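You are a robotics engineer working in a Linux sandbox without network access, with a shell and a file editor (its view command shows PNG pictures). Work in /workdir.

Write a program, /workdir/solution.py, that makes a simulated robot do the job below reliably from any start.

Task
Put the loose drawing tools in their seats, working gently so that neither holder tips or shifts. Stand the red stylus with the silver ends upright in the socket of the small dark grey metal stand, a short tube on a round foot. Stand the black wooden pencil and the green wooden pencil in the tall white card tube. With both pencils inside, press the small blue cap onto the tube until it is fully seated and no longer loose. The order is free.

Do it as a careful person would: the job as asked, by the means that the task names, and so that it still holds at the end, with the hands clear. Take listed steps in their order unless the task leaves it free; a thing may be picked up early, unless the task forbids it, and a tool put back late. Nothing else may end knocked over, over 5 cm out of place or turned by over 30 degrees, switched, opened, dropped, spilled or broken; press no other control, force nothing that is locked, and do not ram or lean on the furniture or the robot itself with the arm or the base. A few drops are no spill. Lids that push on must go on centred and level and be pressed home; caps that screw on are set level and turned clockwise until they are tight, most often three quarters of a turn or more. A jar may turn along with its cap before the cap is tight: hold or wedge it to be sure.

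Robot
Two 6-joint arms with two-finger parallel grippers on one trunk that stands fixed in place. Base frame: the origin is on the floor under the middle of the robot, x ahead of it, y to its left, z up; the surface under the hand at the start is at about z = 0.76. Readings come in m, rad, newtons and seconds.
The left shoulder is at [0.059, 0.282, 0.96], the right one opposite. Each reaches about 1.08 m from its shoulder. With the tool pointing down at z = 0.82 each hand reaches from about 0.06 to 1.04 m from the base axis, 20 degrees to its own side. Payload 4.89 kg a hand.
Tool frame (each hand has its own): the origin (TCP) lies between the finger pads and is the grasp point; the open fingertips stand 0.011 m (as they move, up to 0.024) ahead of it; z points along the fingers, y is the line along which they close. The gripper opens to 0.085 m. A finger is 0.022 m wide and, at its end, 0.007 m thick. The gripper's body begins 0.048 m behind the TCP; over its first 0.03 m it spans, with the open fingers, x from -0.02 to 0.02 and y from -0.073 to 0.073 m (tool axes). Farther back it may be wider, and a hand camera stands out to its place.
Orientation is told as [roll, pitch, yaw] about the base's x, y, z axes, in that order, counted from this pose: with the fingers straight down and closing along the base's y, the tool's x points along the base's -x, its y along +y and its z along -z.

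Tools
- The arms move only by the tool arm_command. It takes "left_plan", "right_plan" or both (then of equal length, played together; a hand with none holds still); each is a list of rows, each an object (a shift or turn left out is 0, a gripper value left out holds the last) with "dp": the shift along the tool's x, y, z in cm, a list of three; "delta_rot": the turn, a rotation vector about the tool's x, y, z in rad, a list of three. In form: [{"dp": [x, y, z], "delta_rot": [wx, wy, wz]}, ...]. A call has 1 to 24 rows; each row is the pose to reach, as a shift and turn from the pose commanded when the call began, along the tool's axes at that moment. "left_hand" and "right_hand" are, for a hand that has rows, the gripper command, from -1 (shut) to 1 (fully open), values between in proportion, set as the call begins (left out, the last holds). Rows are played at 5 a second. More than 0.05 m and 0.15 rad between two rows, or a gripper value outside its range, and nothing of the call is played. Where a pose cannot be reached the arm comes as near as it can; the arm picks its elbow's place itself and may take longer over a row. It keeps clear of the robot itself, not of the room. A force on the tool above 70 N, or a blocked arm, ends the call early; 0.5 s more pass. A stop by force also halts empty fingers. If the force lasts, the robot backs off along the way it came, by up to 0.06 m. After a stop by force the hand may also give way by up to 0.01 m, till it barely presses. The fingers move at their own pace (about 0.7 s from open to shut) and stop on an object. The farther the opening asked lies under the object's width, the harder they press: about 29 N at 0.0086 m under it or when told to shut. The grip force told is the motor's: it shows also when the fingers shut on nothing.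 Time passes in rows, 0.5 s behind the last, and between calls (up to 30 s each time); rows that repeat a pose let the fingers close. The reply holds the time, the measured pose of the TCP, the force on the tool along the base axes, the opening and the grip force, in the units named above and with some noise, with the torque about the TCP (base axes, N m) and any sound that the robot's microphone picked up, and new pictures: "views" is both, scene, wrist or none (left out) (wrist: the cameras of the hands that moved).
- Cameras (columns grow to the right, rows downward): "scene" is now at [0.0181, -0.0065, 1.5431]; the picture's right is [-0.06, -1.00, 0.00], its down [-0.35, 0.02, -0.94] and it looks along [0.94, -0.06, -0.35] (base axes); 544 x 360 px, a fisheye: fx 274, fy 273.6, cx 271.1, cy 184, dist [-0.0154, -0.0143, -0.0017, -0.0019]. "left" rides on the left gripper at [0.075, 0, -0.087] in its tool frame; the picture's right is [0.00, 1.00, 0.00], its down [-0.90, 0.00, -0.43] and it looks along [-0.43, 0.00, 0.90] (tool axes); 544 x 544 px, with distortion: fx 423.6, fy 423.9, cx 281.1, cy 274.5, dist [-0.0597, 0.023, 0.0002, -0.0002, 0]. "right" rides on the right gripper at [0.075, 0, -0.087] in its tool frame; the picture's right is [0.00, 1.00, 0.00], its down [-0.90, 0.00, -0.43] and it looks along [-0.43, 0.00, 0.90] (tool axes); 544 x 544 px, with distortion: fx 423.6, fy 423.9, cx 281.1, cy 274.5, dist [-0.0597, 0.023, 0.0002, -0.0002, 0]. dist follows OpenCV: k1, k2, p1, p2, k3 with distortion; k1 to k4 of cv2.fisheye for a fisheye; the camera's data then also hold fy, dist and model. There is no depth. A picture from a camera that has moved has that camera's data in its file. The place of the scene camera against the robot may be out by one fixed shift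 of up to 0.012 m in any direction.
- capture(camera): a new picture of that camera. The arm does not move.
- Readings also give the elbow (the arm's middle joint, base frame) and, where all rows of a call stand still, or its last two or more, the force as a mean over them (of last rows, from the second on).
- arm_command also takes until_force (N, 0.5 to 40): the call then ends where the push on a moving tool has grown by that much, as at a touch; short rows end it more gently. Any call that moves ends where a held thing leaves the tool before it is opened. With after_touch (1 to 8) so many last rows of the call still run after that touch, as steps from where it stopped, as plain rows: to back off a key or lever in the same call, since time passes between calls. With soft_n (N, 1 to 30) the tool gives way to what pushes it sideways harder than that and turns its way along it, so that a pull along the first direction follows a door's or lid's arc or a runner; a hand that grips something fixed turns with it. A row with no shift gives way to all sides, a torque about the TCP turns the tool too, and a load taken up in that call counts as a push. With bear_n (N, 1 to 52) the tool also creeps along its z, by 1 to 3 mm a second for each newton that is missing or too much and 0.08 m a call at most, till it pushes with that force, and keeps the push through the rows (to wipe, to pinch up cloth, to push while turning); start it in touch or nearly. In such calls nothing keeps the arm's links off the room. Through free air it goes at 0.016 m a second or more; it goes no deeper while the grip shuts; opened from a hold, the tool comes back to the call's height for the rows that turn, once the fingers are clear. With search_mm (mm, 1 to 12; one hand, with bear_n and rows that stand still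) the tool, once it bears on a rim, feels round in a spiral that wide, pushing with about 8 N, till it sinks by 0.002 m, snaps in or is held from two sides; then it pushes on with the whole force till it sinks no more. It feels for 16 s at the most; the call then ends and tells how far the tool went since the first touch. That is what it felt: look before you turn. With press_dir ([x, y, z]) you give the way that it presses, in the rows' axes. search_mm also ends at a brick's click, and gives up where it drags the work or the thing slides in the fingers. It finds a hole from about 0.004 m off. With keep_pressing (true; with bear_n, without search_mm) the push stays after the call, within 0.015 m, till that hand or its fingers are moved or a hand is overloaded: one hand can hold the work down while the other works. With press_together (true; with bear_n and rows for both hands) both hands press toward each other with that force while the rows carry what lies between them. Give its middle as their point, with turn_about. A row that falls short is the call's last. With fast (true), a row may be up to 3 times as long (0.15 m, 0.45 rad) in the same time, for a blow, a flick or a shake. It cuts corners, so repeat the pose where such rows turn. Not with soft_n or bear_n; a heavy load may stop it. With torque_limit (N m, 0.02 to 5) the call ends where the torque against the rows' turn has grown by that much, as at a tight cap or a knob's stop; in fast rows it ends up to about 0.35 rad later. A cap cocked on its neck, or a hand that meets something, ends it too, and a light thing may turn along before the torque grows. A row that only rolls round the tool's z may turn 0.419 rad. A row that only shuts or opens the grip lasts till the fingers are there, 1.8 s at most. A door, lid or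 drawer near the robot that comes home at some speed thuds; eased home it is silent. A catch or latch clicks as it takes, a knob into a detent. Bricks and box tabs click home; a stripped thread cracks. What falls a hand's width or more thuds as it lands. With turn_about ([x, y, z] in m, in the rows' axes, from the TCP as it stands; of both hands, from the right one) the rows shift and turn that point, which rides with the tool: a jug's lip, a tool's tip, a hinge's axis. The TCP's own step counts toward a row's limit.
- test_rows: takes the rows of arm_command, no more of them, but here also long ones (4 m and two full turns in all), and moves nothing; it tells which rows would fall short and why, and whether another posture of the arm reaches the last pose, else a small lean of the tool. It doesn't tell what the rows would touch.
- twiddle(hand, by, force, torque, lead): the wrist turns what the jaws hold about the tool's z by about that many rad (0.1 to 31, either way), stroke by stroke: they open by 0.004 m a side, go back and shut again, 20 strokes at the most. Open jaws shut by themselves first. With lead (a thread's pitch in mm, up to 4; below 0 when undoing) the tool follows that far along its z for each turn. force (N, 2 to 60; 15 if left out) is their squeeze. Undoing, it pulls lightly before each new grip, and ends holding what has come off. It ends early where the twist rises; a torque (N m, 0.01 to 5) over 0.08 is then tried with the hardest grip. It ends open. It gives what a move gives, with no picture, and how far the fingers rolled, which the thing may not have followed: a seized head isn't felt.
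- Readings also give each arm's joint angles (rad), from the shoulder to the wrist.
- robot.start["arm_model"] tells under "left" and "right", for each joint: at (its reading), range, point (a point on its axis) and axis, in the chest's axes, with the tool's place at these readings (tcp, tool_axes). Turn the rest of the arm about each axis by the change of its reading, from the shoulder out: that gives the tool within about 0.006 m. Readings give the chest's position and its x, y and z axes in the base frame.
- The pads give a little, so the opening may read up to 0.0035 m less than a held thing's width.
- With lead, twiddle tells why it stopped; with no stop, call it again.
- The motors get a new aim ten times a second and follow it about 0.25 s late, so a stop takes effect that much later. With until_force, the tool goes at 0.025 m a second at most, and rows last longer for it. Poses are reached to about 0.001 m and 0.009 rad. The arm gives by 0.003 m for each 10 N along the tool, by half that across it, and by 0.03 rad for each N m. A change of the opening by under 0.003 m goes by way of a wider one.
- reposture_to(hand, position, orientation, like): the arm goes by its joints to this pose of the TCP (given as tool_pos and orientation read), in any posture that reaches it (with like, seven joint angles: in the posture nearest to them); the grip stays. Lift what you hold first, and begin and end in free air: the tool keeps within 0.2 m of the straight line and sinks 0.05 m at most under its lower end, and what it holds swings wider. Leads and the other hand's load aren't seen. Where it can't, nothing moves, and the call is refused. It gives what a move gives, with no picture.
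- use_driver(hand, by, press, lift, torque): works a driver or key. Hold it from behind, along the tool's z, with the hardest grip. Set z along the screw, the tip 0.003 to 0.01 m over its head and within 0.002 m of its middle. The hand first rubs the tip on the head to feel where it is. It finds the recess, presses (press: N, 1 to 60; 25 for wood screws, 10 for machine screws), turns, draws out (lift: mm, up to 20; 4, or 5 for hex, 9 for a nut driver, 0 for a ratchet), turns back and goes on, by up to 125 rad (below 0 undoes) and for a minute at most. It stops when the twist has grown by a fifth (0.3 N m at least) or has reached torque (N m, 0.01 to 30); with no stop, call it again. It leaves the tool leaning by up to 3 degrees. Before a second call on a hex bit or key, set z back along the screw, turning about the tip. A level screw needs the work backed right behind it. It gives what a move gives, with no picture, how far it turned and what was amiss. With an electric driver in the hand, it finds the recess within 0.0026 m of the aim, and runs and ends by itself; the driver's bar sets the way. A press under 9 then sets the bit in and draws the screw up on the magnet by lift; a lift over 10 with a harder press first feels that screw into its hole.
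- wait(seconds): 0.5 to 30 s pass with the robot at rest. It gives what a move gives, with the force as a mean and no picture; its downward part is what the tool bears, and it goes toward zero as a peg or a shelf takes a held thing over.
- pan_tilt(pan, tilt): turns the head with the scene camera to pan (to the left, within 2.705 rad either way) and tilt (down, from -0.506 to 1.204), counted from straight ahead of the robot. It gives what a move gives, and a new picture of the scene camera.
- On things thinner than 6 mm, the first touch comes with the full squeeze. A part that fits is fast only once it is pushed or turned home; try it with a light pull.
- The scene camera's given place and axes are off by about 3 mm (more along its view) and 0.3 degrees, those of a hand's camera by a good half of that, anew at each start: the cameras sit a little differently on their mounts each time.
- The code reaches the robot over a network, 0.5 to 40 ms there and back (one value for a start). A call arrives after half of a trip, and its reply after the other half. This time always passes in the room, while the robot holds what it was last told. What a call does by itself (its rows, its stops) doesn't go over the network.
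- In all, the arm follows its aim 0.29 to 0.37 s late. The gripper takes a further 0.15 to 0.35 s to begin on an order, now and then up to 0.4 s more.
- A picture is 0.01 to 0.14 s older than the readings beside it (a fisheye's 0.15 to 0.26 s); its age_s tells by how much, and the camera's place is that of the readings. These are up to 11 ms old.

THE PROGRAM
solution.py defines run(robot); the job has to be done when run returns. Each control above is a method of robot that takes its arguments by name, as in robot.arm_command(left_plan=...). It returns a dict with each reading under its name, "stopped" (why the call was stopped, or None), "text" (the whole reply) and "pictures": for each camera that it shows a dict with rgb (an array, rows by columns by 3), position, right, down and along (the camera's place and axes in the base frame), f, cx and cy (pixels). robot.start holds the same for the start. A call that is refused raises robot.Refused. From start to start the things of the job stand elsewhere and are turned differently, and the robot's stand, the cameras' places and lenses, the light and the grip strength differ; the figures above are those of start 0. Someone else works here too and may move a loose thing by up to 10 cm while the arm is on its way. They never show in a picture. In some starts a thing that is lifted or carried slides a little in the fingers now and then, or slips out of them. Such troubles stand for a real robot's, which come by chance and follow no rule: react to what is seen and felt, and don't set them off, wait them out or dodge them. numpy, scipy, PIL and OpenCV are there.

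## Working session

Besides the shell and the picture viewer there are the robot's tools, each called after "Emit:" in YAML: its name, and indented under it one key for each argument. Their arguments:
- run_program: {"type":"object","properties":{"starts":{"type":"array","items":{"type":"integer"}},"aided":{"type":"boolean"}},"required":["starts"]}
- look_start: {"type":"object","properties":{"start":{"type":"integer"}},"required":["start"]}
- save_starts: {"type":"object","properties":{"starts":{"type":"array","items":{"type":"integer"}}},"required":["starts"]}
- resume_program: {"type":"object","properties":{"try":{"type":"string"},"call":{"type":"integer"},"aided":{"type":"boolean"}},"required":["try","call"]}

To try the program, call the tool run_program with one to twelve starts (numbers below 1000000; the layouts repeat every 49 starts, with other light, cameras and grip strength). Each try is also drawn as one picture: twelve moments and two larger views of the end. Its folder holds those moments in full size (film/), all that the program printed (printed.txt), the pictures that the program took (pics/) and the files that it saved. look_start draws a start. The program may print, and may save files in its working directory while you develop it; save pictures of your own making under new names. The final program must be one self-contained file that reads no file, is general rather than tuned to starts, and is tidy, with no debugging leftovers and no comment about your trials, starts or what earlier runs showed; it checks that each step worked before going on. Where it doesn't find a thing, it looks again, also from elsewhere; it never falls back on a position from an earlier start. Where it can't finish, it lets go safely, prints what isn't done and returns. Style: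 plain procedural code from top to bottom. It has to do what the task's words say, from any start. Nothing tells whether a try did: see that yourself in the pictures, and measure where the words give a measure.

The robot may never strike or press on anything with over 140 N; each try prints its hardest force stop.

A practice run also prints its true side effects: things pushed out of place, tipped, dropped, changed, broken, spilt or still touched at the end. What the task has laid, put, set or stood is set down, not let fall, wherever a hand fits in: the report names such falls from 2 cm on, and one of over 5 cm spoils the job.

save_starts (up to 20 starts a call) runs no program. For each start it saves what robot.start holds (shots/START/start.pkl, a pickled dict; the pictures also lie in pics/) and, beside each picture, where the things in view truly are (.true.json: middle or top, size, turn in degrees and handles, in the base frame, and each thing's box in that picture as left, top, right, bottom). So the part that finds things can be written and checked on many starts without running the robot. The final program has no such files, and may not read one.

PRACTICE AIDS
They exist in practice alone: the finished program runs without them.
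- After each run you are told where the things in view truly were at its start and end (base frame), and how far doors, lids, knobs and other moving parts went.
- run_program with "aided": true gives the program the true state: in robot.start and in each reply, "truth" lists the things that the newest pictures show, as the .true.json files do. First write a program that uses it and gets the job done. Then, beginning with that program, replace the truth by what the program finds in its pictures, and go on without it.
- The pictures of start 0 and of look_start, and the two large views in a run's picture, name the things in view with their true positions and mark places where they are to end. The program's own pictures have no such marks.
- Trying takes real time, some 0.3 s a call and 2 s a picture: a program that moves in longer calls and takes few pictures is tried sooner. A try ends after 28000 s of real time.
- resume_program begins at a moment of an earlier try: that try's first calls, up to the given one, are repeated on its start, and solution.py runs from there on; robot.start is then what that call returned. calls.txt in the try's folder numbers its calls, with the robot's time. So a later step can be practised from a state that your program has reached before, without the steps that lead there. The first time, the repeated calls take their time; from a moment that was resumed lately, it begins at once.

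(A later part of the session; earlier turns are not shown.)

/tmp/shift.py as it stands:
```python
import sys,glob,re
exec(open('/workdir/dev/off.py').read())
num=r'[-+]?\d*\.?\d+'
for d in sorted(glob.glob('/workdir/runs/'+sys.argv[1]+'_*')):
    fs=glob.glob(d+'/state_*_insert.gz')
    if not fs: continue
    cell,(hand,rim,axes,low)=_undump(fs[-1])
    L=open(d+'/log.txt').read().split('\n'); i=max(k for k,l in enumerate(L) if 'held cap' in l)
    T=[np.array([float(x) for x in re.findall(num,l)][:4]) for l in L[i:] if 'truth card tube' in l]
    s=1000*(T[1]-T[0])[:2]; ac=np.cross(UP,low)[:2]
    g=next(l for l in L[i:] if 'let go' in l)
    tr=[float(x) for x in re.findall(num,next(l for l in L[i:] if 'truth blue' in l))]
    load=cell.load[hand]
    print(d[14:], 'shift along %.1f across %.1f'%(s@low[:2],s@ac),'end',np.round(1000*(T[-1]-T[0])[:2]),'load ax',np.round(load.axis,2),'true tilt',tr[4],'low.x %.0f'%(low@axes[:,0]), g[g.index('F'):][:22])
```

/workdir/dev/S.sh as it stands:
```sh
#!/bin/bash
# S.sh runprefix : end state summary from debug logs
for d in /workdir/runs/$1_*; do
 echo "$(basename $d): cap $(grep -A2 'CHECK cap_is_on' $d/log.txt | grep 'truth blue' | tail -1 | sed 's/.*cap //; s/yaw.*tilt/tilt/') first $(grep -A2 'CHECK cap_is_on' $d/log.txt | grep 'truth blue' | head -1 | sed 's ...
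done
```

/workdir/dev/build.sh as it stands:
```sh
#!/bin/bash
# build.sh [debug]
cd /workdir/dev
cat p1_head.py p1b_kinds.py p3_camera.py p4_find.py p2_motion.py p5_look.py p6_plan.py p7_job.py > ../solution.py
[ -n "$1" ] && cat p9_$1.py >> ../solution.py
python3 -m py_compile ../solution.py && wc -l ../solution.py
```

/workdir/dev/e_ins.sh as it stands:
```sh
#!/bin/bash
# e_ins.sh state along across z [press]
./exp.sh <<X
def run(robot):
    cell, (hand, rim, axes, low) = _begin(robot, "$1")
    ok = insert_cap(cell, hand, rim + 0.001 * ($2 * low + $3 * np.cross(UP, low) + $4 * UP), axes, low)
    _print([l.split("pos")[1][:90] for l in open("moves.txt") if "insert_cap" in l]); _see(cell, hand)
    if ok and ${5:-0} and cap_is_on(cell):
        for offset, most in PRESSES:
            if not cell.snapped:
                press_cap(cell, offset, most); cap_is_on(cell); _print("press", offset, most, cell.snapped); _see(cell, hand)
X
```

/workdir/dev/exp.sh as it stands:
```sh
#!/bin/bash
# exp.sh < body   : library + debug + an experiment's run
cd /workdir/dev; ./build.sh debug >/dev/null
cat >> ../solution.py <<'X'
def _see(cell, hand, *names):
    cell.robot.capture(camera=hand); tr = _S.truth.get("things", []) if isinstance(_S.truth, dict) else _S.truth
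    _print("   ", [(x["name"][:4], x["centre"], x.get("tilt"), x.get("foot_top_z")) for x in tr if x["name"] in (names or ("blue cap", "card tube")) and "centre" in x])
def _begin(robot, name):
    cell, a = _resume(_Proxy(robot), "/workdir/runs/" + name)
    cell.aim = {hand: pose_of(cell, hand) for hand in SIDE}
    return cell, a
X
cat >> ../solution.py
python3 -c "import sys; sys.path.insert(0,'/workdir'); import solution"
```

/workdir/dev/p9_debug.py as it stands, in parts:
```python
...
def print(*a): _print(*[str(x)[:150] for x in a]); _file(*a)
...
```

Emit:
resume_program:
  try: "043_start56"
  call: 106
  aided: true

```text
start 56: the program ran to its end; ended at 303 s after 13 calls; force stops 0; side effects: none; picture: runs/045_start56/film.png
truly, at the start (base frame, m): stylus middle [0.723, 0.175, 0.765], turned 99.0 degrees; stylus stand top [0.789, 0.072, 0.768], turned -99.0 degrees; drawing pencil middle [0.611, 0.025, 0.764], turned 110.0 degrees; pencil tube top [0.549, -0.276, 0.764], turned -83.0 degrees; drawing pencil middle [0.593, 0.315, 0.764], turned 124.0 degrees; card tube middle [0.549, -0.276, 0.86], turned -83.0 degrees; blue cap middle [0.62, -0.3, 0.765], turned -90.0 degrees; computer mouse middle [0.875, -0.46, 0.779], turned 6.0 degrees
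truly, at the end (base frame, m): stylus middle [0.723, 0.175, 0.765], turned 99.0 degrees; stylus stand top [0.789, 0.072, 0.768], turned -99.0 degrees; pencil tube top [0.549, -0.276, 0.764], turned -84.0 degrees; card tube middle [0.549, -0.276, 0.86], turned -84.0 degrees; blue cap middle [0.549, -0.276, 0.962], turned 120.0 degrees; computer mouse middle [0.875, -0.46, 0.779], turned 6.0 degrees
[' [ 0.5519 -0.2775  0.9854] err [-1.5 -0.5  0.3] rot 0.008 F [0.0, 0.6, 2.1] w 0.0347  inse']
    [('card', [0.549, -0.276, 0.86], 0, [0.76, 0.96]), ('blue', [0.549, -0.276, 0.962], 0, [0.956, 0.967])]
```

```bash
cd /workdir/dev && ./e_ins.sh 043_start49/state_99_insert.gz 0 0 0
```

```text
(no output)
```

Emit:
resume_program:
  try: "043_start49"
  call: 99
  aided: true

```text
start 49: the program ran to its end; ended at 278 s after 8 calls; force stops 0; side effects: none; picture: runs/046_start49/film.png
truly, at the start (base frame, m): stylus middle [0.779, 0.188, 0.765], turned 109.0 degrees; stylus stand top [1.018, 0.007, 0.768], turned 140.0 degrees; drawing pencil middle [0.72, 0.373, 0.764], turned 60.0 degrees; pencil tube top [0.716, -0.046, 0.764], turned -65.0 degrees; drawing pencil middle [0.93, 0.269, 0.764], turned 24.0 degrees; card tube middle [0.716, -0.046, 0.86], turned -65.0 degrees; blue cap middle [0.67, -0.2, 0.765], turned -90.0 degrees
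truly, at the end (base frame, m): stylus middle [0.779, 0.188, 0.765], turned 109.0 degrees; stylus stand top [1.018, 0.007, 0.768], turned 140.0 degrees; drawing pencil middle [0.712, -0.048, 0.849], turned -39.0 degrees; pencil tube top [0.715, -0.045, 0.764], turned -66.0 degrees; drawing pencil middle [0.716, -0.041, 0.85], turned -37.0 degrees; card tube middle [0.715, -0.045, 0.86], turned -66.0 degrees; blue cap middle [0.715, -0.045, 0.961], turned -74.0 degrees; stylus stand middle [1.018, 0.007, 0.785], turned 140.0 degrees; computer mouse middle [0.925, -0.36, 0.779], turned 6.0 degrees
truly, parts that move: fn key slides from 0 (shut) to 1 (open) mm: -0 at the start, -0 to -0 on the way, -0 at the end; left shift key slides from 0 (shut) to 1 (open) mm: -0 at the start, -0 to -0 on the way, -0 at the end; left alt key slides from 0 (shut) to 1 (open) mm: -0 at the start, -0 to -0 on the way, -0 at the end; caps lock key slides from 0 (shut) to 1 (open) mm: -0 at the start, -0 to -0 on the way, -0 at the end; trackpad slides from 0 (shut) to 1 (open) mm: -0 at the start, -0 to -0 on the way, -0 at the end; letter z key slides from 0 (shut) to 1 (open) mm: -0 at the start, -0 to -0 on the way, -0 at the end
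[' [ 0.7154 -0.0454  0.9834] err [ 0.2 -0.9  0.9] rot 0.006 F [-0.1, -0.8, 3.1] w 0.0345  in']
    [('card', [0.715, -0.045, 0.86], 0, [0.76, 0.96]), ('blue', [0.715, -0.045, 0.961], 2, [0.956, 0.967])]
```

```bash
cd /workdir/dev && ./e_ins.sh 043_start50/state_87_insert.gz 0 0 0
```

```text
(no output)
```

Emit:
resume_program:
  try: "043_start50"
  call: 87
  aided: true

```text
start 50: the program ran to its end; ended at 262 s after 10 calls; force stops 0; side effects: none; picture: runs/047_start50/film.png
truly, at the start (base frame, m): stylus middle [0.733, -0.081, 0.765], turned -105.0 degrees; stylus stand top [0.965, 0.13, 0.768], turned 4.0 degrees; drawing pencil middle [0.875, 0.205, 0.764], turned -64.0 degrees; pencil tube top [0.544, -0.41, 0.764], turned -89.0 degrees; drawing pencil middle [0.643, 0.226, 0.764], turned 79.0 degrees; card tube middle [0.544, -0.41, 0.86], turned -89.0 degrees; blue cap middle [0.62, -0.25, 0.765], turned -90.0 degrees; computer mouse middle [0.875, -0.41, 0.779], turned 6.0 degrees
truly, at the end (base frame, m): stylus middle [0.733, -0.081, 0.765], turned -105.0 degrees; stylus stand top [0.965, 0.13, 0.768], turned 4.0 degrees; drawing pencil middle [0.545, -0.416, 0.85], turned 86.0 degrees; pencil tube top [0.544, -0.41, 0.764], turned -89.0 degrees; drawing pencil middle [0.543, -0.405, 0.85], turned -146.0 degrees; card tube middle [0.544, -0.41, 0.86], turned -89.0 degrees; blue cap middle [0.544, -0.41, 0.958], turned 1.0 degrees; computer mouse middle [0.875, -0.41, 0.779], turned 6.0 degrees
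truly, parts that move: left ctrl key slides from 0 (shut) to 1 (open) mm: -0 at the start, -0 to -0 on the way, -0 at the end; fn key slides from 0 (shut) to 1 (open) mm: -0 at the start, -0 to -0 on the way, -0 at the end; left shift key slides from 0 (shut) to 1 (open) mm: -0 at the start, -0 to -0 on the way, -0 at the end; left alt key slides from 0 (shut) to 1 (open) mm: -0 at the start, -0 to -0 on the way, -0 at the end; caps lock key slides from 0 (shut) to 1 (open) mm: -0 at the start, -0 to -0 on the way, -0 at the end
[' [ 0.5452 -0.4087  0.985 ] err [1.2 0.3 1.4] rot 0.004 F [-0.2, 0.5, 0.8] w 0.0334  insert']
    [('card', [0.544, -0.41, 0.86], 0, [0.76, 0.96]), ('blue', [0.544, -0.41, 0.958], 0, [0.953, 0.963])]
```

```bash
cd /workdir/dev && ./build.sh debug && python3 -c "import sys; sys.path.insert(0,'/workdir'); import solution"
```

```text
1652 ../solution.py
```

Emit:
run_program:
  starts: [59,60,61,62,65,66,67,68,69,70,71,72]
  aided: true

```text
start 59: the program ran to its end; ended at 368 s after 142 calls; force stops 0; side effects: none; picture: runs/048_start59/film.png
truly, at the start (base frame, m): stylus middle [0.859, -0.097, 0.765], turned -137.0 degrees; stylus stand top [0.966, 0.248, 0.768], turned 41.0 degrees; drawing pencil middle [0.782, 0.261, 0.764], turned 133.0 degrees; pencil tube top [0.679, -0.435, 0.764], turned 118.0 degrees; drawing pencil middle [0.763, 0.456, 0.764], turned -99.0 degrees; card tube middle [0.679, -0.435, 0.86], turned 118.0 degrees; blue cap middle [0.62, -0.25, 0.765], turned -90.0 degrees
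truly, at the end (base frame, m): stylus middle [0.97, 0.247, 0.829], turned -32.0 degrees; stylus stand top [0.966, 0.248, 0.768], turned 41.0 degrees; pencil tube top [0.678, -0.435, 0.764], turned 118.0 degrees; card tube middle [0.678, -0.435, 0.86], turned 118.0 degrees; blue cap middle [0.678, -0.435, 0.957], turned -88.0 degrees
truly, parts that move: trackpad slides from 0 (shut) to 1 (open) mm: -0 at the start, -0 to -0 on the way, -0 at the end; space bar slides from 0 (shut) to 1 (open) mm: -0 at the start, -0 to -0 on the way, -0 at the end; laptop lid turns from 0 (shut) to 105 (open) degrees: 95.7 at the start, 95.7 to 95.7 on the way, 95.7 at the end; right alt key slides from 0 (shut) to 1 (open) mm: -0 at the start, -0 to -0 on the way, -0 at the end; menu key slides from 0 (shut) to 1 (open) mm: -0 at the start, -0 to -0 on the way, -0 at the end; right ctrl key slides from 0 (shut) to 1 (open) mm: -0 at the start, -0 to -0 on the way, -0 at the end; comma key slides from 0 (shut) to 1 (open) mm: -0 at the start, -0 to -0 on the way, -0 at the end; full stop key slides from 0 (shut) to 1 (open) mm: -0 at the start, -0 to -0 on the way, -0 at the end
All four things are seated.

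start 60: the program ran to its end; ended at 354 s after 132 calls; force stops 0; side effects: none; picture: runs/048_start60/film.png
truly, at the start (base frame, m): stylus middle [0.627, 0.141, 0.765], turned 112.0 degrees; stylus stand top [0.965, 0.187, 0.768], turned 107.0 degrees; drawing pencil middle [0.582, 0.514, 0.764], turned 145.0 degrees; pencil tube top [0.719, -0.247, 0.764], turned -117.0 degrees; drawing pencil middle [0.758, 0.22, 0.764], turned -104.0 degrees; card tube middle [0.719, -0.247, 0.86], turned -117.0 degrees; blue cap middle [0.62, -0.2, 0.765], turned -90.0 degrees
truly, at the end (base frame, m): stylus middle [0.965, 0.19, 0.829], turned 133.0 degrees; stylus stand top [0.965, 0.187, 0.768], turned 107.0 degrees; pencil tube top [0.719, -0.247, 0.764], turned -117.0 degrees; card tube middle [0.719, -0.247, 0.86], turned -117.0 degrees
truly, parts that move: trackpad slides from 0 (shut) to 1 (open) mm: -0 at the start, -0 to -0 on the way, -0 at the end; space bar slides from 0 (shut) to 1 (open) mm: -0 at the start, -0 to -0 on the way, -0 at the end; laptop lid turns from 0 (shut) to 105 (open) degrees: 95.7 at the start, 95.7 to 95.7 on the way, 95.7 at the end; left ctrl key slides from 0 (shut) to 1 (open) mm: -0 at the start, -0 to -0 on the way, -0 at the end; fn key slides from 0 (shut) to 1 (open) mm: -0 at the start, -0 to -0 on the way, -0 at the end; left shift key slides from 0 (shut) to 1 (open) mm: -0 at the start, -0 to -0 on the way, -0 at the end; left alt key slides from 0 (shut) to 1 (open) mm: -0 at the start, -0 to -0 on the way, -0 at the end; caps lock key slides from 0 (shut) to 1 (open) mm: -0 at the start, -0 to -0 on the way, -0 at the end
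All four things are seated.

start 61: the program ran to its end; ended at 362 s after 142 calls; force stops 0; side effects: none; picture: runs/048_start61/film.png
truly, at the start (base frame, m): stylus middle [0.626, -0.106, 0.765], turned 47.0 degrees; stylus stand top [0.905, -0.026, 0.768], turned 20.0 degrees; drawing pencil middle [0.655, 0.128, 0.764], turned -98.0 degrees; pencil tube top [0.869, -0.224, 0.764], turned 134.0 degrees; drawing pencil middle [0.707, 0.439, 0.764], turned 166.0 degrees; card tube middle [0.869, -0.224, 0.86], turned 134.0 degrees; blue cap middle [0.62, -0.3, 0.765], turned -90.0 degrees
truly, at the end (base frame, m): stylus middle [0.911, -0.025, 0.828], turned 1.0 degrees; stylus stand top [0.905, -0.026, 0.768], turned 20.0 degrees; pencil tube top [0.869, -0.224, 0.764], turned 134.0 degrees; card tube middle [0.869, -0.224, 0.86], turned 134.0 degrees
truly, parts that move: trackpad slides from 0 (shut) to 1 (open) mm: -0 at the start, -0 to -0 on the way, -0 at the end; left arrow key slides from 0 (shut) to 1 (open) mm: -0 at the start, -0 to -0 on the way, -0 at the end; down arrow key slides from 0 (shut) to 1 (open) mm: -0 at the start, -0 to -0 on the way, -0 at the end; right arrow key slides from 0 (shut) to 1 (open) mm: -0 at the start, -0 to -0 on the way, -0 at the end; right ctrl key slides from 0 (shut) to 1 (open) mm: -0 at the start, -0 to -0 on the way, -0 at the end; menu key slides from 0 (shut) to 1 (open) mm: -0 at the start, -0 to -0 on the way, -0 at the end; up arrow key slides from 0 (shut) to 1 (open) mm: -0 at the start, -0 to -0 on the way, -0 at the end; space bar slides from 0 (shut) to 1 (open) mm: -0 at the start, -0 to -0 on the way, -0 at the end
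All four things are seated.

start 62: the program ran to its end; ended at 393 s after 155 calls; force stops 0; side effects: none; picture: runs/048_start62/film.png
truly, at the start (base frame, m): stylus middle [0.64, -0.112, 0.765], turned 153.0 degrees; stylus stand top [0.57, 0.011, 0.768], turned -165.0 degrees; drawing pencil middle [0.517, 0.314, 0.764], turned -94.0 degrees; pencil tube top [0.71, -0.245, 0.764], turned 143.0 degrees; drawing pencil middle [0.896, 0.147, 0.764], turned -179.0 degrees; card tube middle [0.71, -0.245, 0.86], turned 143.0 degrees; stylus stand middle [0.57, 0.011, 0.785], turned -165.0 degrees
truly, at the end (base frame, m): stylus middle [0.57, 0.015, 0.829], turned 55.0 degrees; stylus stand top [0.57, 0.011, 0.768], turned -165.0 degrees; pencil tube top [0.706, -0.245, 0.764], turned 145.0 degrees; card tube middle [0.706, -0.245, 0.86], turned 145.0 degrees
truly, parts that move: trackpad slides from 0 (shut) to 1 (open) mm: -0 at the start, -0 to -0 on the way, -0 at the end; right arrow key slides from 0 (shut) to 1 (open) mm: -0 at the start, -0 to -0 on the way, -0 at the end; down arrow key slides from 0 (shut) to 1 (open) mm: -0 at the start, -0 to -0 on the way, -0 at the end; laptop lid turns from 0 (shut) to 105 (open) degrees: 95.7 at the start, 95.7 to 95.7 on the way, 95.7 at the end; letter z key slides from 0 (shut) to 1 (open) mm: -0 at the start, -0 to -0 on the way, -0 at the end; space bar slides from 0 (shut) to 1 (open) mm: -0 at the start, -0 to -0 on the way, -0 at the end; right alt key slides from 0 (shut) to 1 (open) mm: -0 at the start, -0 to -0 on the way, -0 at the end; menu key slides from 0 (shut) to 1 (open) mm: -0 at the start, -0 to -0 on the way, -0 at the end
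All four things are seated.

start 65: the program ran to its end; ended at 597 s after 233 calls; force stops 0; side effects: none; picture: runs/048_start65/film.png
truly, at the start (base frame, m): stylus middle [0.659, 0.187, 0.765], turned 144.0 degrees; stylus stand top [0.965, 0.185, 0.768], turned -134.0 degrees; drawing pencil middle [0.847, 0.376, 0.764], turned 100.0 degrees; pencil tube top [0.637, -0.44, 0.764], turned 173.0 degrees; drawing pencil middle [0.843, 0.104, 0.764], turned 144.0 degrees; card tube middle [0.637, -0.44, 0.86], turned 173.0 degrees
truly, at the end (base frame, m): stylus middle [0.969, 0.186, 0.829], turned -43.0 degrees; stylus stand top [0.965, 0.185, 0.768], turned -134.0 degrees; pencil tube top [0.635, -0.439, 0.764], turned 172.0 degrees; card tube middle [0.635, -0.439, 0.86], turned 172.0 degrees; blue cap middle [0.635, -0.439, 0.957], turned -103.0 degrees
truly, parts that move: trackpad slides from 0 (shut) to 1 (open) mm: -0 at the start, -0 to -0 on the way, -0 at the end; space bar slides from 0 (shut) to 1 (open) mm: -0 at the start, -0 to -0 on the way, -0 at the end; right alt key slides from 0 (shut) to 1 (open) mm: -0 at the start, -0 to -0 on the way, -0 at the end; letter b key slides from 0 (shut) to 1 (open) mm: -0 at the start, -0 to -0 on the way, -0 at the end; menu key slides from 0 (shut) to 1 (open) mm: -0 at the start, -0 to -0 on the way, -0 at the end; letter n key slides from 0 (shut) to 1 (open) mm: -0 at the start, -0 to -0 on the way, -0 at the end; letter m key slides from 0 (shut) to 1 (open) mm: -0 at the start, -0 to -0 on the way, -0 at the end; laptop lid turns from 0 (shut) to 105 (open) degrees: 95.7 at the start, 95.7 to 95.7 on the way, 95.7 at the end
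Trouble: the fingers stand 0.0 mm apart: they don't hold the black pencil.
Trouble: the fingers stand 0.0 mm apart: they don't hold the black pencil.
Trouble: the left arm was stopped on its way (stopped in row 8 (left hand): the held thing left the tool).
Trouble: the fingers stand 0.1 mm apart: they don't hold the black pencil.
Trouble: the left arm was stopped on its way (stopped in row 8 (left hand): the held thing left the tool).
Trouble: the fingers stand 0.0 mm apart: they don't hold the green pencil.
Trouble: the left arm was stopped on its way (stopped in row 11 (left hand): the held thing left the tool).
All four things are seated.

start 66: the program ran to its end; ended at 434 s after 174 calls; force stops 0; side effects: none; picture: runs/048_start66/film.png
truly, at the start (base frame, m): stylus middle [0.88, -0.149, 0.765], turned -117.0 degrees; stylus stand top [0.62, 0.03, 0.768], turned -49.0 degrees; drawing pencil middle [0.623, 0.252, 0.764], turned 85.0 degrees; pencil tube top [0.819, -0.332, 0.764], turned -148.0 degrees; drawing pencil middle [1.005, 0.188, 0.764], turned -64.0 degrees; card tube middle [0.819, -0.332, 0.86], turned -148.0 degrees; stylus stand middle [0.62, 0.03, 0.785], turned -49.0 degrees; blue cap middle [0.62, -0.3, 0.765], turned -90.0 degrees
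truly, at the end (base frame, m): stylus middle [0.619, 0.028, 0.829], turned -67.0 degrees; stylus stand top [0.62, 0.03, 0.768], turned -50.0 degrees; pencil tube top [0.819, -0.332, 0.764], turned -148.0 degrees; card tube middle [0.819, -0.332, 0.86], turned -148.0 degrees
truly, parts that move: right arrow key slides from 0 (shut) to 1 (open) mm: -0 at the start, -0 to -0 on the way, -0 at the end; trackpad slides from 0 (shut) to 1 (open) mm: -0 at the start, -0 to -0 on the way, -0 at the end; down arrow key slides from 0 (shut) to 1 (open) mm: -0 at the start, -0 to -0 on the way, -0 at the end; up arrow key slides from 0 (shut) to 1 (open) mm: -0 at the start, -0 to -0 on the way, -0 at the end; right shift key slides from 0 (shut) to 1 (open) mm: -0 at the start, -0 to -0 on the way, -0 at the end; laptop lid turns from 0 (shut) to 105 (open) degrees: 95.7 at the start, 95.7 to 95.7 on the way, 95.7 at the end; enter key slides from 0 (shut) to 1 (open) mm: -0 at the start, -0 to -0 on the way, -0 at the end
All four things are seated.

start 67: the program ran to its end; ended at 360 s after 140 calls; force stops 0; side effects: none; picture: runs/048_start67/film.png
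truly, at the start (base frame, m): stylus middle [0.65, 0.065, 0.765], turned 103.0 degrees; stylus stand top [0.864, 0.105, 0.768], turned 23.0 degrees; drawing pencil middle [0.835, 0.371, 0.764], turned 83.0 degrees; pencil tube top [0.833, -0.135, 0.764], turned 170.0 degrees; drawing pencil middle [0.685, 0.365, 0.764], turned 58.0 degrees; card tube middle [0.833, -0.135, 0.86], turned 170.0 degrees; blue cap middle [0.67, -0.25, 0.765], turned -90.0 degrees
truly, at the end (base frame, m): stylus middle [0.865, 0.107, 0.829], turned 22.0 degrees; stylus stand top [0.864, 0.105, 0.768], turned 23.0 degrees; pencil tube top [0.833, -0.136, 0.764], turned 169.0 degrees; card tube middle [0.833, -0.136, 0.86], turned 169.0 degrees
truly, parts that move: trackpad slides from 0 (shut) to 1 (open) mm: -0 at the start, -0 to -0 on the way, -0 at the end; left arrow key slides from 0 (shut) to 1 (open) mm: -0 at the start, -0 to -0 on the way, -0 at the end; right alt key slides from 0 (shut) to 1 (open) mm: -0 at the start, -0 to -0 on the way, -0 at the end; menu key slides from 0 (shut) to 1 (open) mm: -0 at the start, -0 to -0 on the way, -0 at the end; right ctrl key slides from 0 (shut) to 1 (open) mm: -0 at the start, -0 to -0 on the way, -0 at the end; down arrow key slides from 0 (shut) to 1 (open) mm: -0 at the start, -0 to -0 on the way, -0 at the end; left ctrl key slides from 0 (shut) to 1 (open) mm: -0 at the start, -0 to -0 on the way, -0 at the end; fn key slides from 0 (shut) to 1 (open) mm: -0 at the start, -0 to -0 on the way, -0 at the end
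All four things are seated.

start 68: the program ran to its end; ended at 391 s after 160 calls; force stops 0; side effects: none; picture: runs/048_start68/film.png
truly, at the start (base frame, m): stylus middle [0.649, 0.135, 0.765], turned 25.0 degrees; stylus stand top [0.815, 0.019, 0.768], turned -106.0 degrees; drawing pencil middle [0.748, 0.451, 0.764], turned -142.0 degrees; pencil tube top [0.879, -0.186, 0.764], turned 140.0 degrees; drawing pencil middle [0.593, 0.249, 0.764], turned -157.0 degrees; card tube middle [0.879, -0.186, 0.86], turned 140.0 degrees; blue cap middle [0.62, -0.25, 0.765], turned -90.0 degrees
truly, at the end (base frame, m): stylus middle [0.82, 0.019, 0.829], turned -14.0 degrees; stylus stand top [0.815, 0.019, 0.768], turned -106.0 degrees; pencil tube top [0.877, -0.187, 0.764], turned 142.0 degrees; card tube middle [0.877, -0.187, 0.86], turned 142.0 degrees
truly, parts that move: trackpad slides from 0 (shut) to 1 (open) mm: -0 at the start, -0 to -0 on the way, -0 at the end; left arrow key slides from 0 (shut) to 1 (open) mm: -0 at the start, -0 to -0 on the way, -0 at the end; down arrow key slides from 0 (shut) to 1 (open) mm: -0 at the start, -0 to -0 on the way, -0 at the end; right arrow key slides from 0 (shut) to 1 (open) mm: -0 at the start, -0 to -0 on the way, -0 at the end; right ctrl key slides from 0 (shut) to 1 (open) mm: -0 at the start, -0 to -0 on the way, -0 at the end; menu key slides from 0 (shut) to 1 (open) mm: -0 at the start, -0 to -0 on the way, -0 at the end; right shift key slides from 0 (shut) to 1 (open) mm: -0 at the start, -0 to -0 on the way, -0 at the end; enter key slides from 0 (shut) to 1 (open) mm: -0 at the start, -0 to -0 on the way, -0 at the end
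Trouble: the fingers stand 0.0 mm apart: they don't hold the green pencil.
All four things are seated.

start 69: the program ran to its end; ended at 387 s after 152 calls; force stops 0; side effects: none; picture: runs/048_start69/film.png
truly, at the start (base frame, m): stylus middle [0.812, 0.208, 0.765], turned -4.0 degrees; stylus stand top [1.021, 0.251, 0.768], turned 79.0 degrees; drawing pencil middle [0.684, 0.42, 0.764], turned -53.0 degrees; pencil tube top [0.745, -0.402, 0.764], turned 10.0 degrees; drawing pencil middle [0.63, 0.215, 0.764], turned -111.0 degrees; card tube middle [0.745, -0.402, 0.86], turned 10.0 degrees; blue cap middle [0.62, -0.2, 0.765], turned -90.0 degrees; computer mouse middle [0.875, -0.36, 0.779], turned 6.0 degrees
truly, at the end (base frame, m): stylus middle [1.025, 0.25, 0.829], turned -55.0 degrees; stylus stand top [1.021, 0.251, 0.768], turned 79.0 degrees; pencil tube top [0.745, -0.402, 0.764], turned 11.0 degrees; card tube middle [0.745, -0.402, 0.86], turned 11.0 degrees
truly, parts that move: trackpad slides from 0 (shut) to 1 (open) mm: -0 at the start, -0 to -0 on the way, -0 at the end; laptop lid turns from 0 (shut) to 105 (open) degrees: 95.7 at the start, 95.7 to 95.7 on the way, 95.7 at the end; left ctrl key slides from 0 (shut) to 1 (open) mm: -0 at the start, -0 to -0 on the way, -0 at the end; left shift key slides from 0 (shut) to 1 (open) mm: -0 at the start, -0 to -0 on the way, -0 at the end; fn key slides from 0 (shut) to 1 (open) mm: -0 at the start, -0 to -0 on the way, -0 at the end; caps lock key slides from 0 (shut) to 1 (open) mm: -0 at the start, -0 to -0 on the way, -0 at the end; left alt key slides from 0 (shut) to 1 (open) mm: -0 at the start, -0 to -0 on the way, -0 at the end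; tab key slides from 0 (shut) to 1 (open) mm: -0 at the start, -0 to -0 on the way, -0 at the end
All four things are seated.

start 70: the program ran to its end; ended at 548 s after 223 calls; force stops 0; side effects: none; picture: runs/048_start70/film.png
truly, at the start (base frame, m): stylus middle [0.641, 0.076, 0.765], turned 27.0 degrees; stylus stand top [0.875, -0.113, 0.768], turned 30.0 degrees; drawing pencil middle [0.639, 0.396, 0.764], turned -12.0 degrees; pencil tube top [0.797, -0.42, 0.764], turned -34.0 degrees; drawing pencil middle [0.975, 0.228, 0.764], turned 164.0 degrees; card tube middle [0.797, -0.42, 0.86], turned -34.0 degrees; blue cap middle [0.62, -0.3, 0.765], turned -90.0 degrees; computer mouse middle [0.875, -0.46, 0.779], turned 6.0 degrees
truly, at the end (base frame, m): stylus middle [0.878, -0.11, 0.829], turned 62.0 degrees; stylus stand top [0.875, -0.113, 0.768], turned 30.0 degrees; pencil tube top [0.797, -0.419, 0.764], turned -36.0 degrees; card tube middle [0.797, -0.419, 0.86], turned -36.0 degrees
truly, parts that move: trackpad slides from 0 (shut) to 1 (open) mm: -0 at the start, -0 to -0 on the way, -0 at the end; left ctrl key slides from 0 (shut) to 1 (open) mm: -0 at the start, -0 to -0 on the way, -0 at the end; space bar slides from 0 (shut) to 1 (open) mm: -0 at the start, -0 to -0 on the way, -0 at the end; letter n key slides from 0 (shut) to 1 (open) mm: -0 at the start, -0 to -0 on the way, -0 at the end; accent key slides from 0 (shut) to 1 (open) mm: -0 at the start, -0 to -0 on the way, -0 at the end; laptop lid turns from 0 (shut) to 105 (open) degrees: 95.7 at the start, 95.7 to 95.7 on the way, 95.7 at the end; left shift key slides from 0 (shut) to 1 (open) mm: -0 at the start, -0 to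 -0 on the way, -0 at the end; fn key slides from 0 (shut) to 1 (open) mm: -0 at the start, -0 to -0 on the way, -0 at the end
Trouble: the fingers stand 0.0 mm apart: they don't hold the black pencil.
All four things are seated.

start 71: the program ran to its end; ended at 402 s after 156 calls; force stops 0; side effects: none; picture: runs/048_start71/film.png
truly, at the start (base frame, m): stylus middle [0.727, -0.205, 0.765], turned -114.0 degrees; stylus stand top [0.956, -0.003, 0.768], turned 1.0 degrees; drawing pencil middle [0.584, 0.046, 0.764], turned 57.0 degrees; pencil tube top [0.597, -0.42, 0.764], turned 45.0 degrees; drawing pencil middle [0.851, 0.005, 0.764], turned 67.0 degrees; card tube middle [0.597, -0.42, 0.86], turned 45.0 degrees; blue cap middle [0.62, -0.3, 0.765], turned -90.0 degrees
truly, at the end (base frame, m): stylus middle [0.96, -0.004, 0.829], turned -55.0 degrees; stylus stand top [0.956, -0.003, 0.768], turned 1.0 degrees; pencil tube top [0.597, -0.42, 0.764], turned 45.0 degrees; card tube middle [0.597, -0.42, 0.86], turned 45.0 degrees; blue cap middle [0.597, -0.42, 0.957], turned -105.0 degrees
truly, parts that move: trackpad slides from 0 (shut) to 1 (open) mm: -0 at the start, -0 to -0 on the way, -0 at the end; laptop lid turns from 0 (shut) to 105 (open) degrees: 95.7 at the start, 95.7 to 95.7 on the way, 95.7 at the end; tab key slides from 0 (shut) to 1 (open) mm: -0 at the start, -0 to -0 on the way, -0 at the end; left ctrl key slides from 0 (shut) to 1 (open) mm: -0 at the start, -0 to -0 on the way, -0 at the end; fn key slides from 0 (shut) to 1 (open) mm: -0 at the start, -0 to -0 on the way, -0 at the end; left alt key slides from 0 (shut) to 1 (open) mm: -0 at the start, -0 to -0 on the way,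 -0 at the end; left shift key slides from 0 (shut) to 1 (open) mm: -0 at the start, -0 to -0 on the way, -0 at the end; letter z key slides from 0 (shut) to 1 (open) mm: -0 at the start, -0 to -0 on the way, -0 at the end
All four things are seated.

start 72: the program ran to its end; ended at 415 s after 162 calls; force stops 0; side effects: none; picture: runs/048_start72/film.png
truly, at the start (base frame, m): stylus middle [0.724, 0.008, 0.765], turned -47.0 degrees; stylus stand top [0.643, 0.185, 0.768], turned 124.0 degrees; drawing pencil middle [0.789, 0.315, 0.764], turned 95.0 degrees; pencil tube top [0.768, -0.323, 0.764], turned 135.0 degrees; drawing pencil middle [0.941, 0.14, 0.764], turned 46.0 degrees; card tube middle [0.768, -0.323, 0.86], turned 135.0 degrees; stylus stand middle [0.643, 0.185, 0.785], turned 124.0 degrees; blue cap middle [0.62, -0.25, 0.765], turned -90.0 degrees
truly, at the end (base frame, m): stylus middle [0.638, 0.188, 0.829], turned 135.0 degrees; stylus stand top [0.643, 0.185, 0.768], turned 124.0 degrees; pencil tube top [0.767, -0.323, 0.764], turned 135.0 degrees; card tube middle [0.767, -0.323, 0.86], turned 135.0 degrees
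truly, parts that move: trackpad slides from 0 (shut) to 1 (open) mm: -0 at the start, -0 to -0 on the way, -0 at the end; laptop lid turns from 0 (shut) to 105 (open) degrees: 95.7 at the start, 95.7 to 95.7 on the way, 95.7 at the end
All four things are seated.
```

```bash
cd /workdir/dev && R=$(ls ../runs | tail -1 | cut -c1-3); ./S.sh $R | sed 's/\[0.952, 0.962\]//; s/..._start//; s/cap \[[^,]*,[^,]*,//'; python3 /tmp/shift.py $R | cut -c1-60
```

```text
59:  0.957] tilt 0  first  0.963 t 1  presses 1 snapF 11.3  picks 4 surveys 1 capsc 0.52  mouth 0.42 
60:  0.957] tilt 0  first  0.958 t 0  presses 1 snapF 9.8  picks 4 surveys 1 capsc 0.55  mouth 0.34 
61:  0.957] tilt 0  first  0.958 t 0  presses 1 snapF 10.3  picks 4 surveys 1 capsc 0.53  mouth 0.52 
62:  0.957] tilt 0  first  0.958 t 0  presses 1 snapF 9.8  picks 5 surveys 1 capsc 0.60  mouth 0.31 
65:  0.957] tilt 0  first  0.962 t 1  presses 1 snapF 11.6  picks 12 surveys 1 capsc 0.58  mouth 0.44 
66:  0.957] tilt 0  first  0.958 t 0  presses 1 snapF 9.1  picks 6 surveys 1 capsc 0.40  mouth 0.31 
67:  0.957] tilt 0  first  0.961 t 1  presses 1 snapF 10.3  picks 4 surveys 1 capsc 0.57  mouth 0.44 
68:  0.957] tilt 0  first  0.961 t 0  presses 1 snapF 11.6  picks 5 surveys 1 capsc 0.44  mouth 0.31 
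69:  0.957] tilt 0  first  0.958 t 0  presses 1 snapF 10.7  picks 5 surveys 1 capsc 0.55  mouth 0.43 
70:  0.957] tilt 0  first  0.963 t 11  presses 1 snapF 10.1  picks 8 surveys 1 capsc 0.52  mouth 0.45 
71:  0.957] tilt 0  first  0.958 t 0  presses 1 snapF 9.7  picks 5 surveys 1 capsc 0.61  mouth 0.45 
72:  0.957] tilt 0  first  0.961 t 1  presses 1 snapF 11.4  picks 5 surveys 1 capsc 0.67  mouth 0.44 
048_start59 shift along 1.0 across 0.3 end [-1.  0.] load ax
048_start60 shift along 0.0 across 0.0 end [0. 0.] load ax [
048_start61 shift along 0.0 across 0.0 end [0. 0.] load ax [
048_start62 shift along 3.0 across 1.0 end [-4.  0.] load ax
048_start65 shift along 2.2 across -0.4 end [-2.  1.] load a
048_start66 shift along 0.0 across 0.0 end [0. 0.] load ax [
048_start67 shift along 0.0 across 0.0 end [ 0. -1.] load ax
048_start68 shift along 2.0 across 0.0 end [-2. -1.] load ax
048_start69 shift along 0.0 across 0.0 end [0. 0.] load ax [
048_start70 shift along 0.3 across -1.0 end [0. 1.] load ax 
048_start71 shift along 0.0 across 0.0 end [0. 0.] load ax [
048_start72 shift along 1.0 across 0.0 end [-1.  0.] load ax
```

```bash
cd /workdir/runs; cat > /tmp/miss.py <<'X'
import re,glob,sys,numpy as np
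num=r'[-+]?\d*\.?\d+(?:e[-+]?\d+)?'
def v(s): return np.array([float(x) for x in re.findall(num,s)])
for d in sorted(glob.glob('/workdir/runs/'+sys.argv[1]+'_*')):
    L=open(d+'/log.txt').read().split('\n'); M=open(d+'/moves.txt').read().split('\n')
    for i,l in enumerate(L):
        if 'mm apart' in l:
            j=max(k for k in range(i) if 'PICK' in L[k]); f=next(k for k in range(j,i) if ' find ' in L[k])
            mid=v(L[f].split('mid')[1])[:3]; ax=v(L[f].split(' ax')[1])[:3]
            def near(k,m):
                T=[v(x.split('[',1)[1]) for x in L[k+1:k+3] if 'truth' in x]
                return min(T,key=lambda t:np.linalg.norm(t[:3]-m)) if T else np.zeros(4)
            t0=near(f,mid); g=next(k for k in range(i,len(L)) if ' find ' in L[k] and 'None' not in L[k]); m1=v(L[g].split('mid')[1])[:3]; t1=near(g,m1)
            n0,n1=int(v(L[f])[0]),int(v(L[g])[0])
            ws=[x.split(' w ')[1].split()[0][2:]+x.split()[-1][0] for x in M if x and n0<int(x.split()[0])<n1]
            sh=t1[:3]-t0[:3]
            print(d[14:],'err',np.round(1000*(mid-t0[:3])[:2]),'moved along %.0f across %.0f turn %.0f'%(1000*sh@ax,1000*np.cross(ax,sh)[2],t1[3]-t0[3]),'picked' if any('picked' in x for x in L[j:i]) else '',' '.join(ws))
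X
python3 /tmp/miss.py '04[38]'; python3 /tmp/miss.py 033
```

```text
043_start49 err [-1. -0.] moved along -8 across 4 turn -1  0284g 0284g 0077s 0077s 0g 085t
043_start51 err [-1.  0.] moved along -3 across 0 turn 0  0281g 0286g 0076s 0076s 0g 0847t
043_start51 err [-2. -0.] moved along 79 across 52 turn 2  0283g 0283g 0s 0s 0116s 0116s 012g 0851t
043_start56 err [0. 0.] moved along -71 across -54 turn -1  0285g 0285g 0s 0s 012s 012s 012g 012t 0852t
043_start58 err [2. 0.] moved along 1 across 2 turn 0  0277g 0278g 0078s 0078s 0g 0853t 0853t
043_start64 err [ 1. -1.] moved along 41 across 39 turn 3  0285g 0285g 0s 0s 012s 012s 012g 0853t
048_start65 err [ 1. -0.] moved along 80 across 8 turn 1  0278g 0278g 0s 0s 0118s 0118s 0118g 0853t
048_start65 err [1. 0.] moved along -1 across 1 turn 0  0281g 0281g 0075s 0075s 0g 085t
048_start65 err [ 1. -0.] moved along -7 across -1 turn -1  0281g 0281g 0073s 0073s 0001g 0855t
048_start65 err [ 0. -1.] moved along -8 across 1 turn 0  0285g 0285t 0285g 0074s 0074s 0g 0853t
048_start68 err [-1. -0.] moved along -62 across 50 turn 3  0282g 0282g 0s 0s 0121s 0121s 0121g 0854t
048_start70 err [1. 1.] moved along -59 across 50 turn 3  0284g 0284t 0284g 0s 0s 0116s 0116s 0121g 0852t
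033_start17 err [0. 1.] moved along -3 across 1 turn 1  0284g 0284g 0077s 0077s 0001g 085t
033_start17 err [ 0. -1.] moved along -1 across 2 turn 9  0276g 0276g 0s 0s 012s 012s 012g 0849t
033_start17 err [-3.  0.] moved along -0 across 2 turn -2  0283g 0283t 0283g 0137s 0137s 0259s 0259s 0259g 0852t
033_start17 err [-2.  2.] moved along 1 across 5 turn 0  028g 028g 0125s 0125s 0247s 0243s 0249g 0854t
033_start17 err [-2.  1.] moved along 0 across -1 turn 1  028g 028t 028g 0127s 0127s 0243s 0243s 0243g 0855t
033_start19 err [1. 1.] moved along -73 across -43 turn -2  0282g 0281g 0s 0s 012s 012s 012g 0852t
033_start21 err [0. 1.] moved along 75 across -61 turn -1  0284g 0284g 0001s 0001s 0117s 0117s 012g 0852t
033_start24 err [ 0. -1.] moved along -19 across 74 turn 4  0275g 0275g 0s 0s 0119s 0119s 0119g 0851t
```

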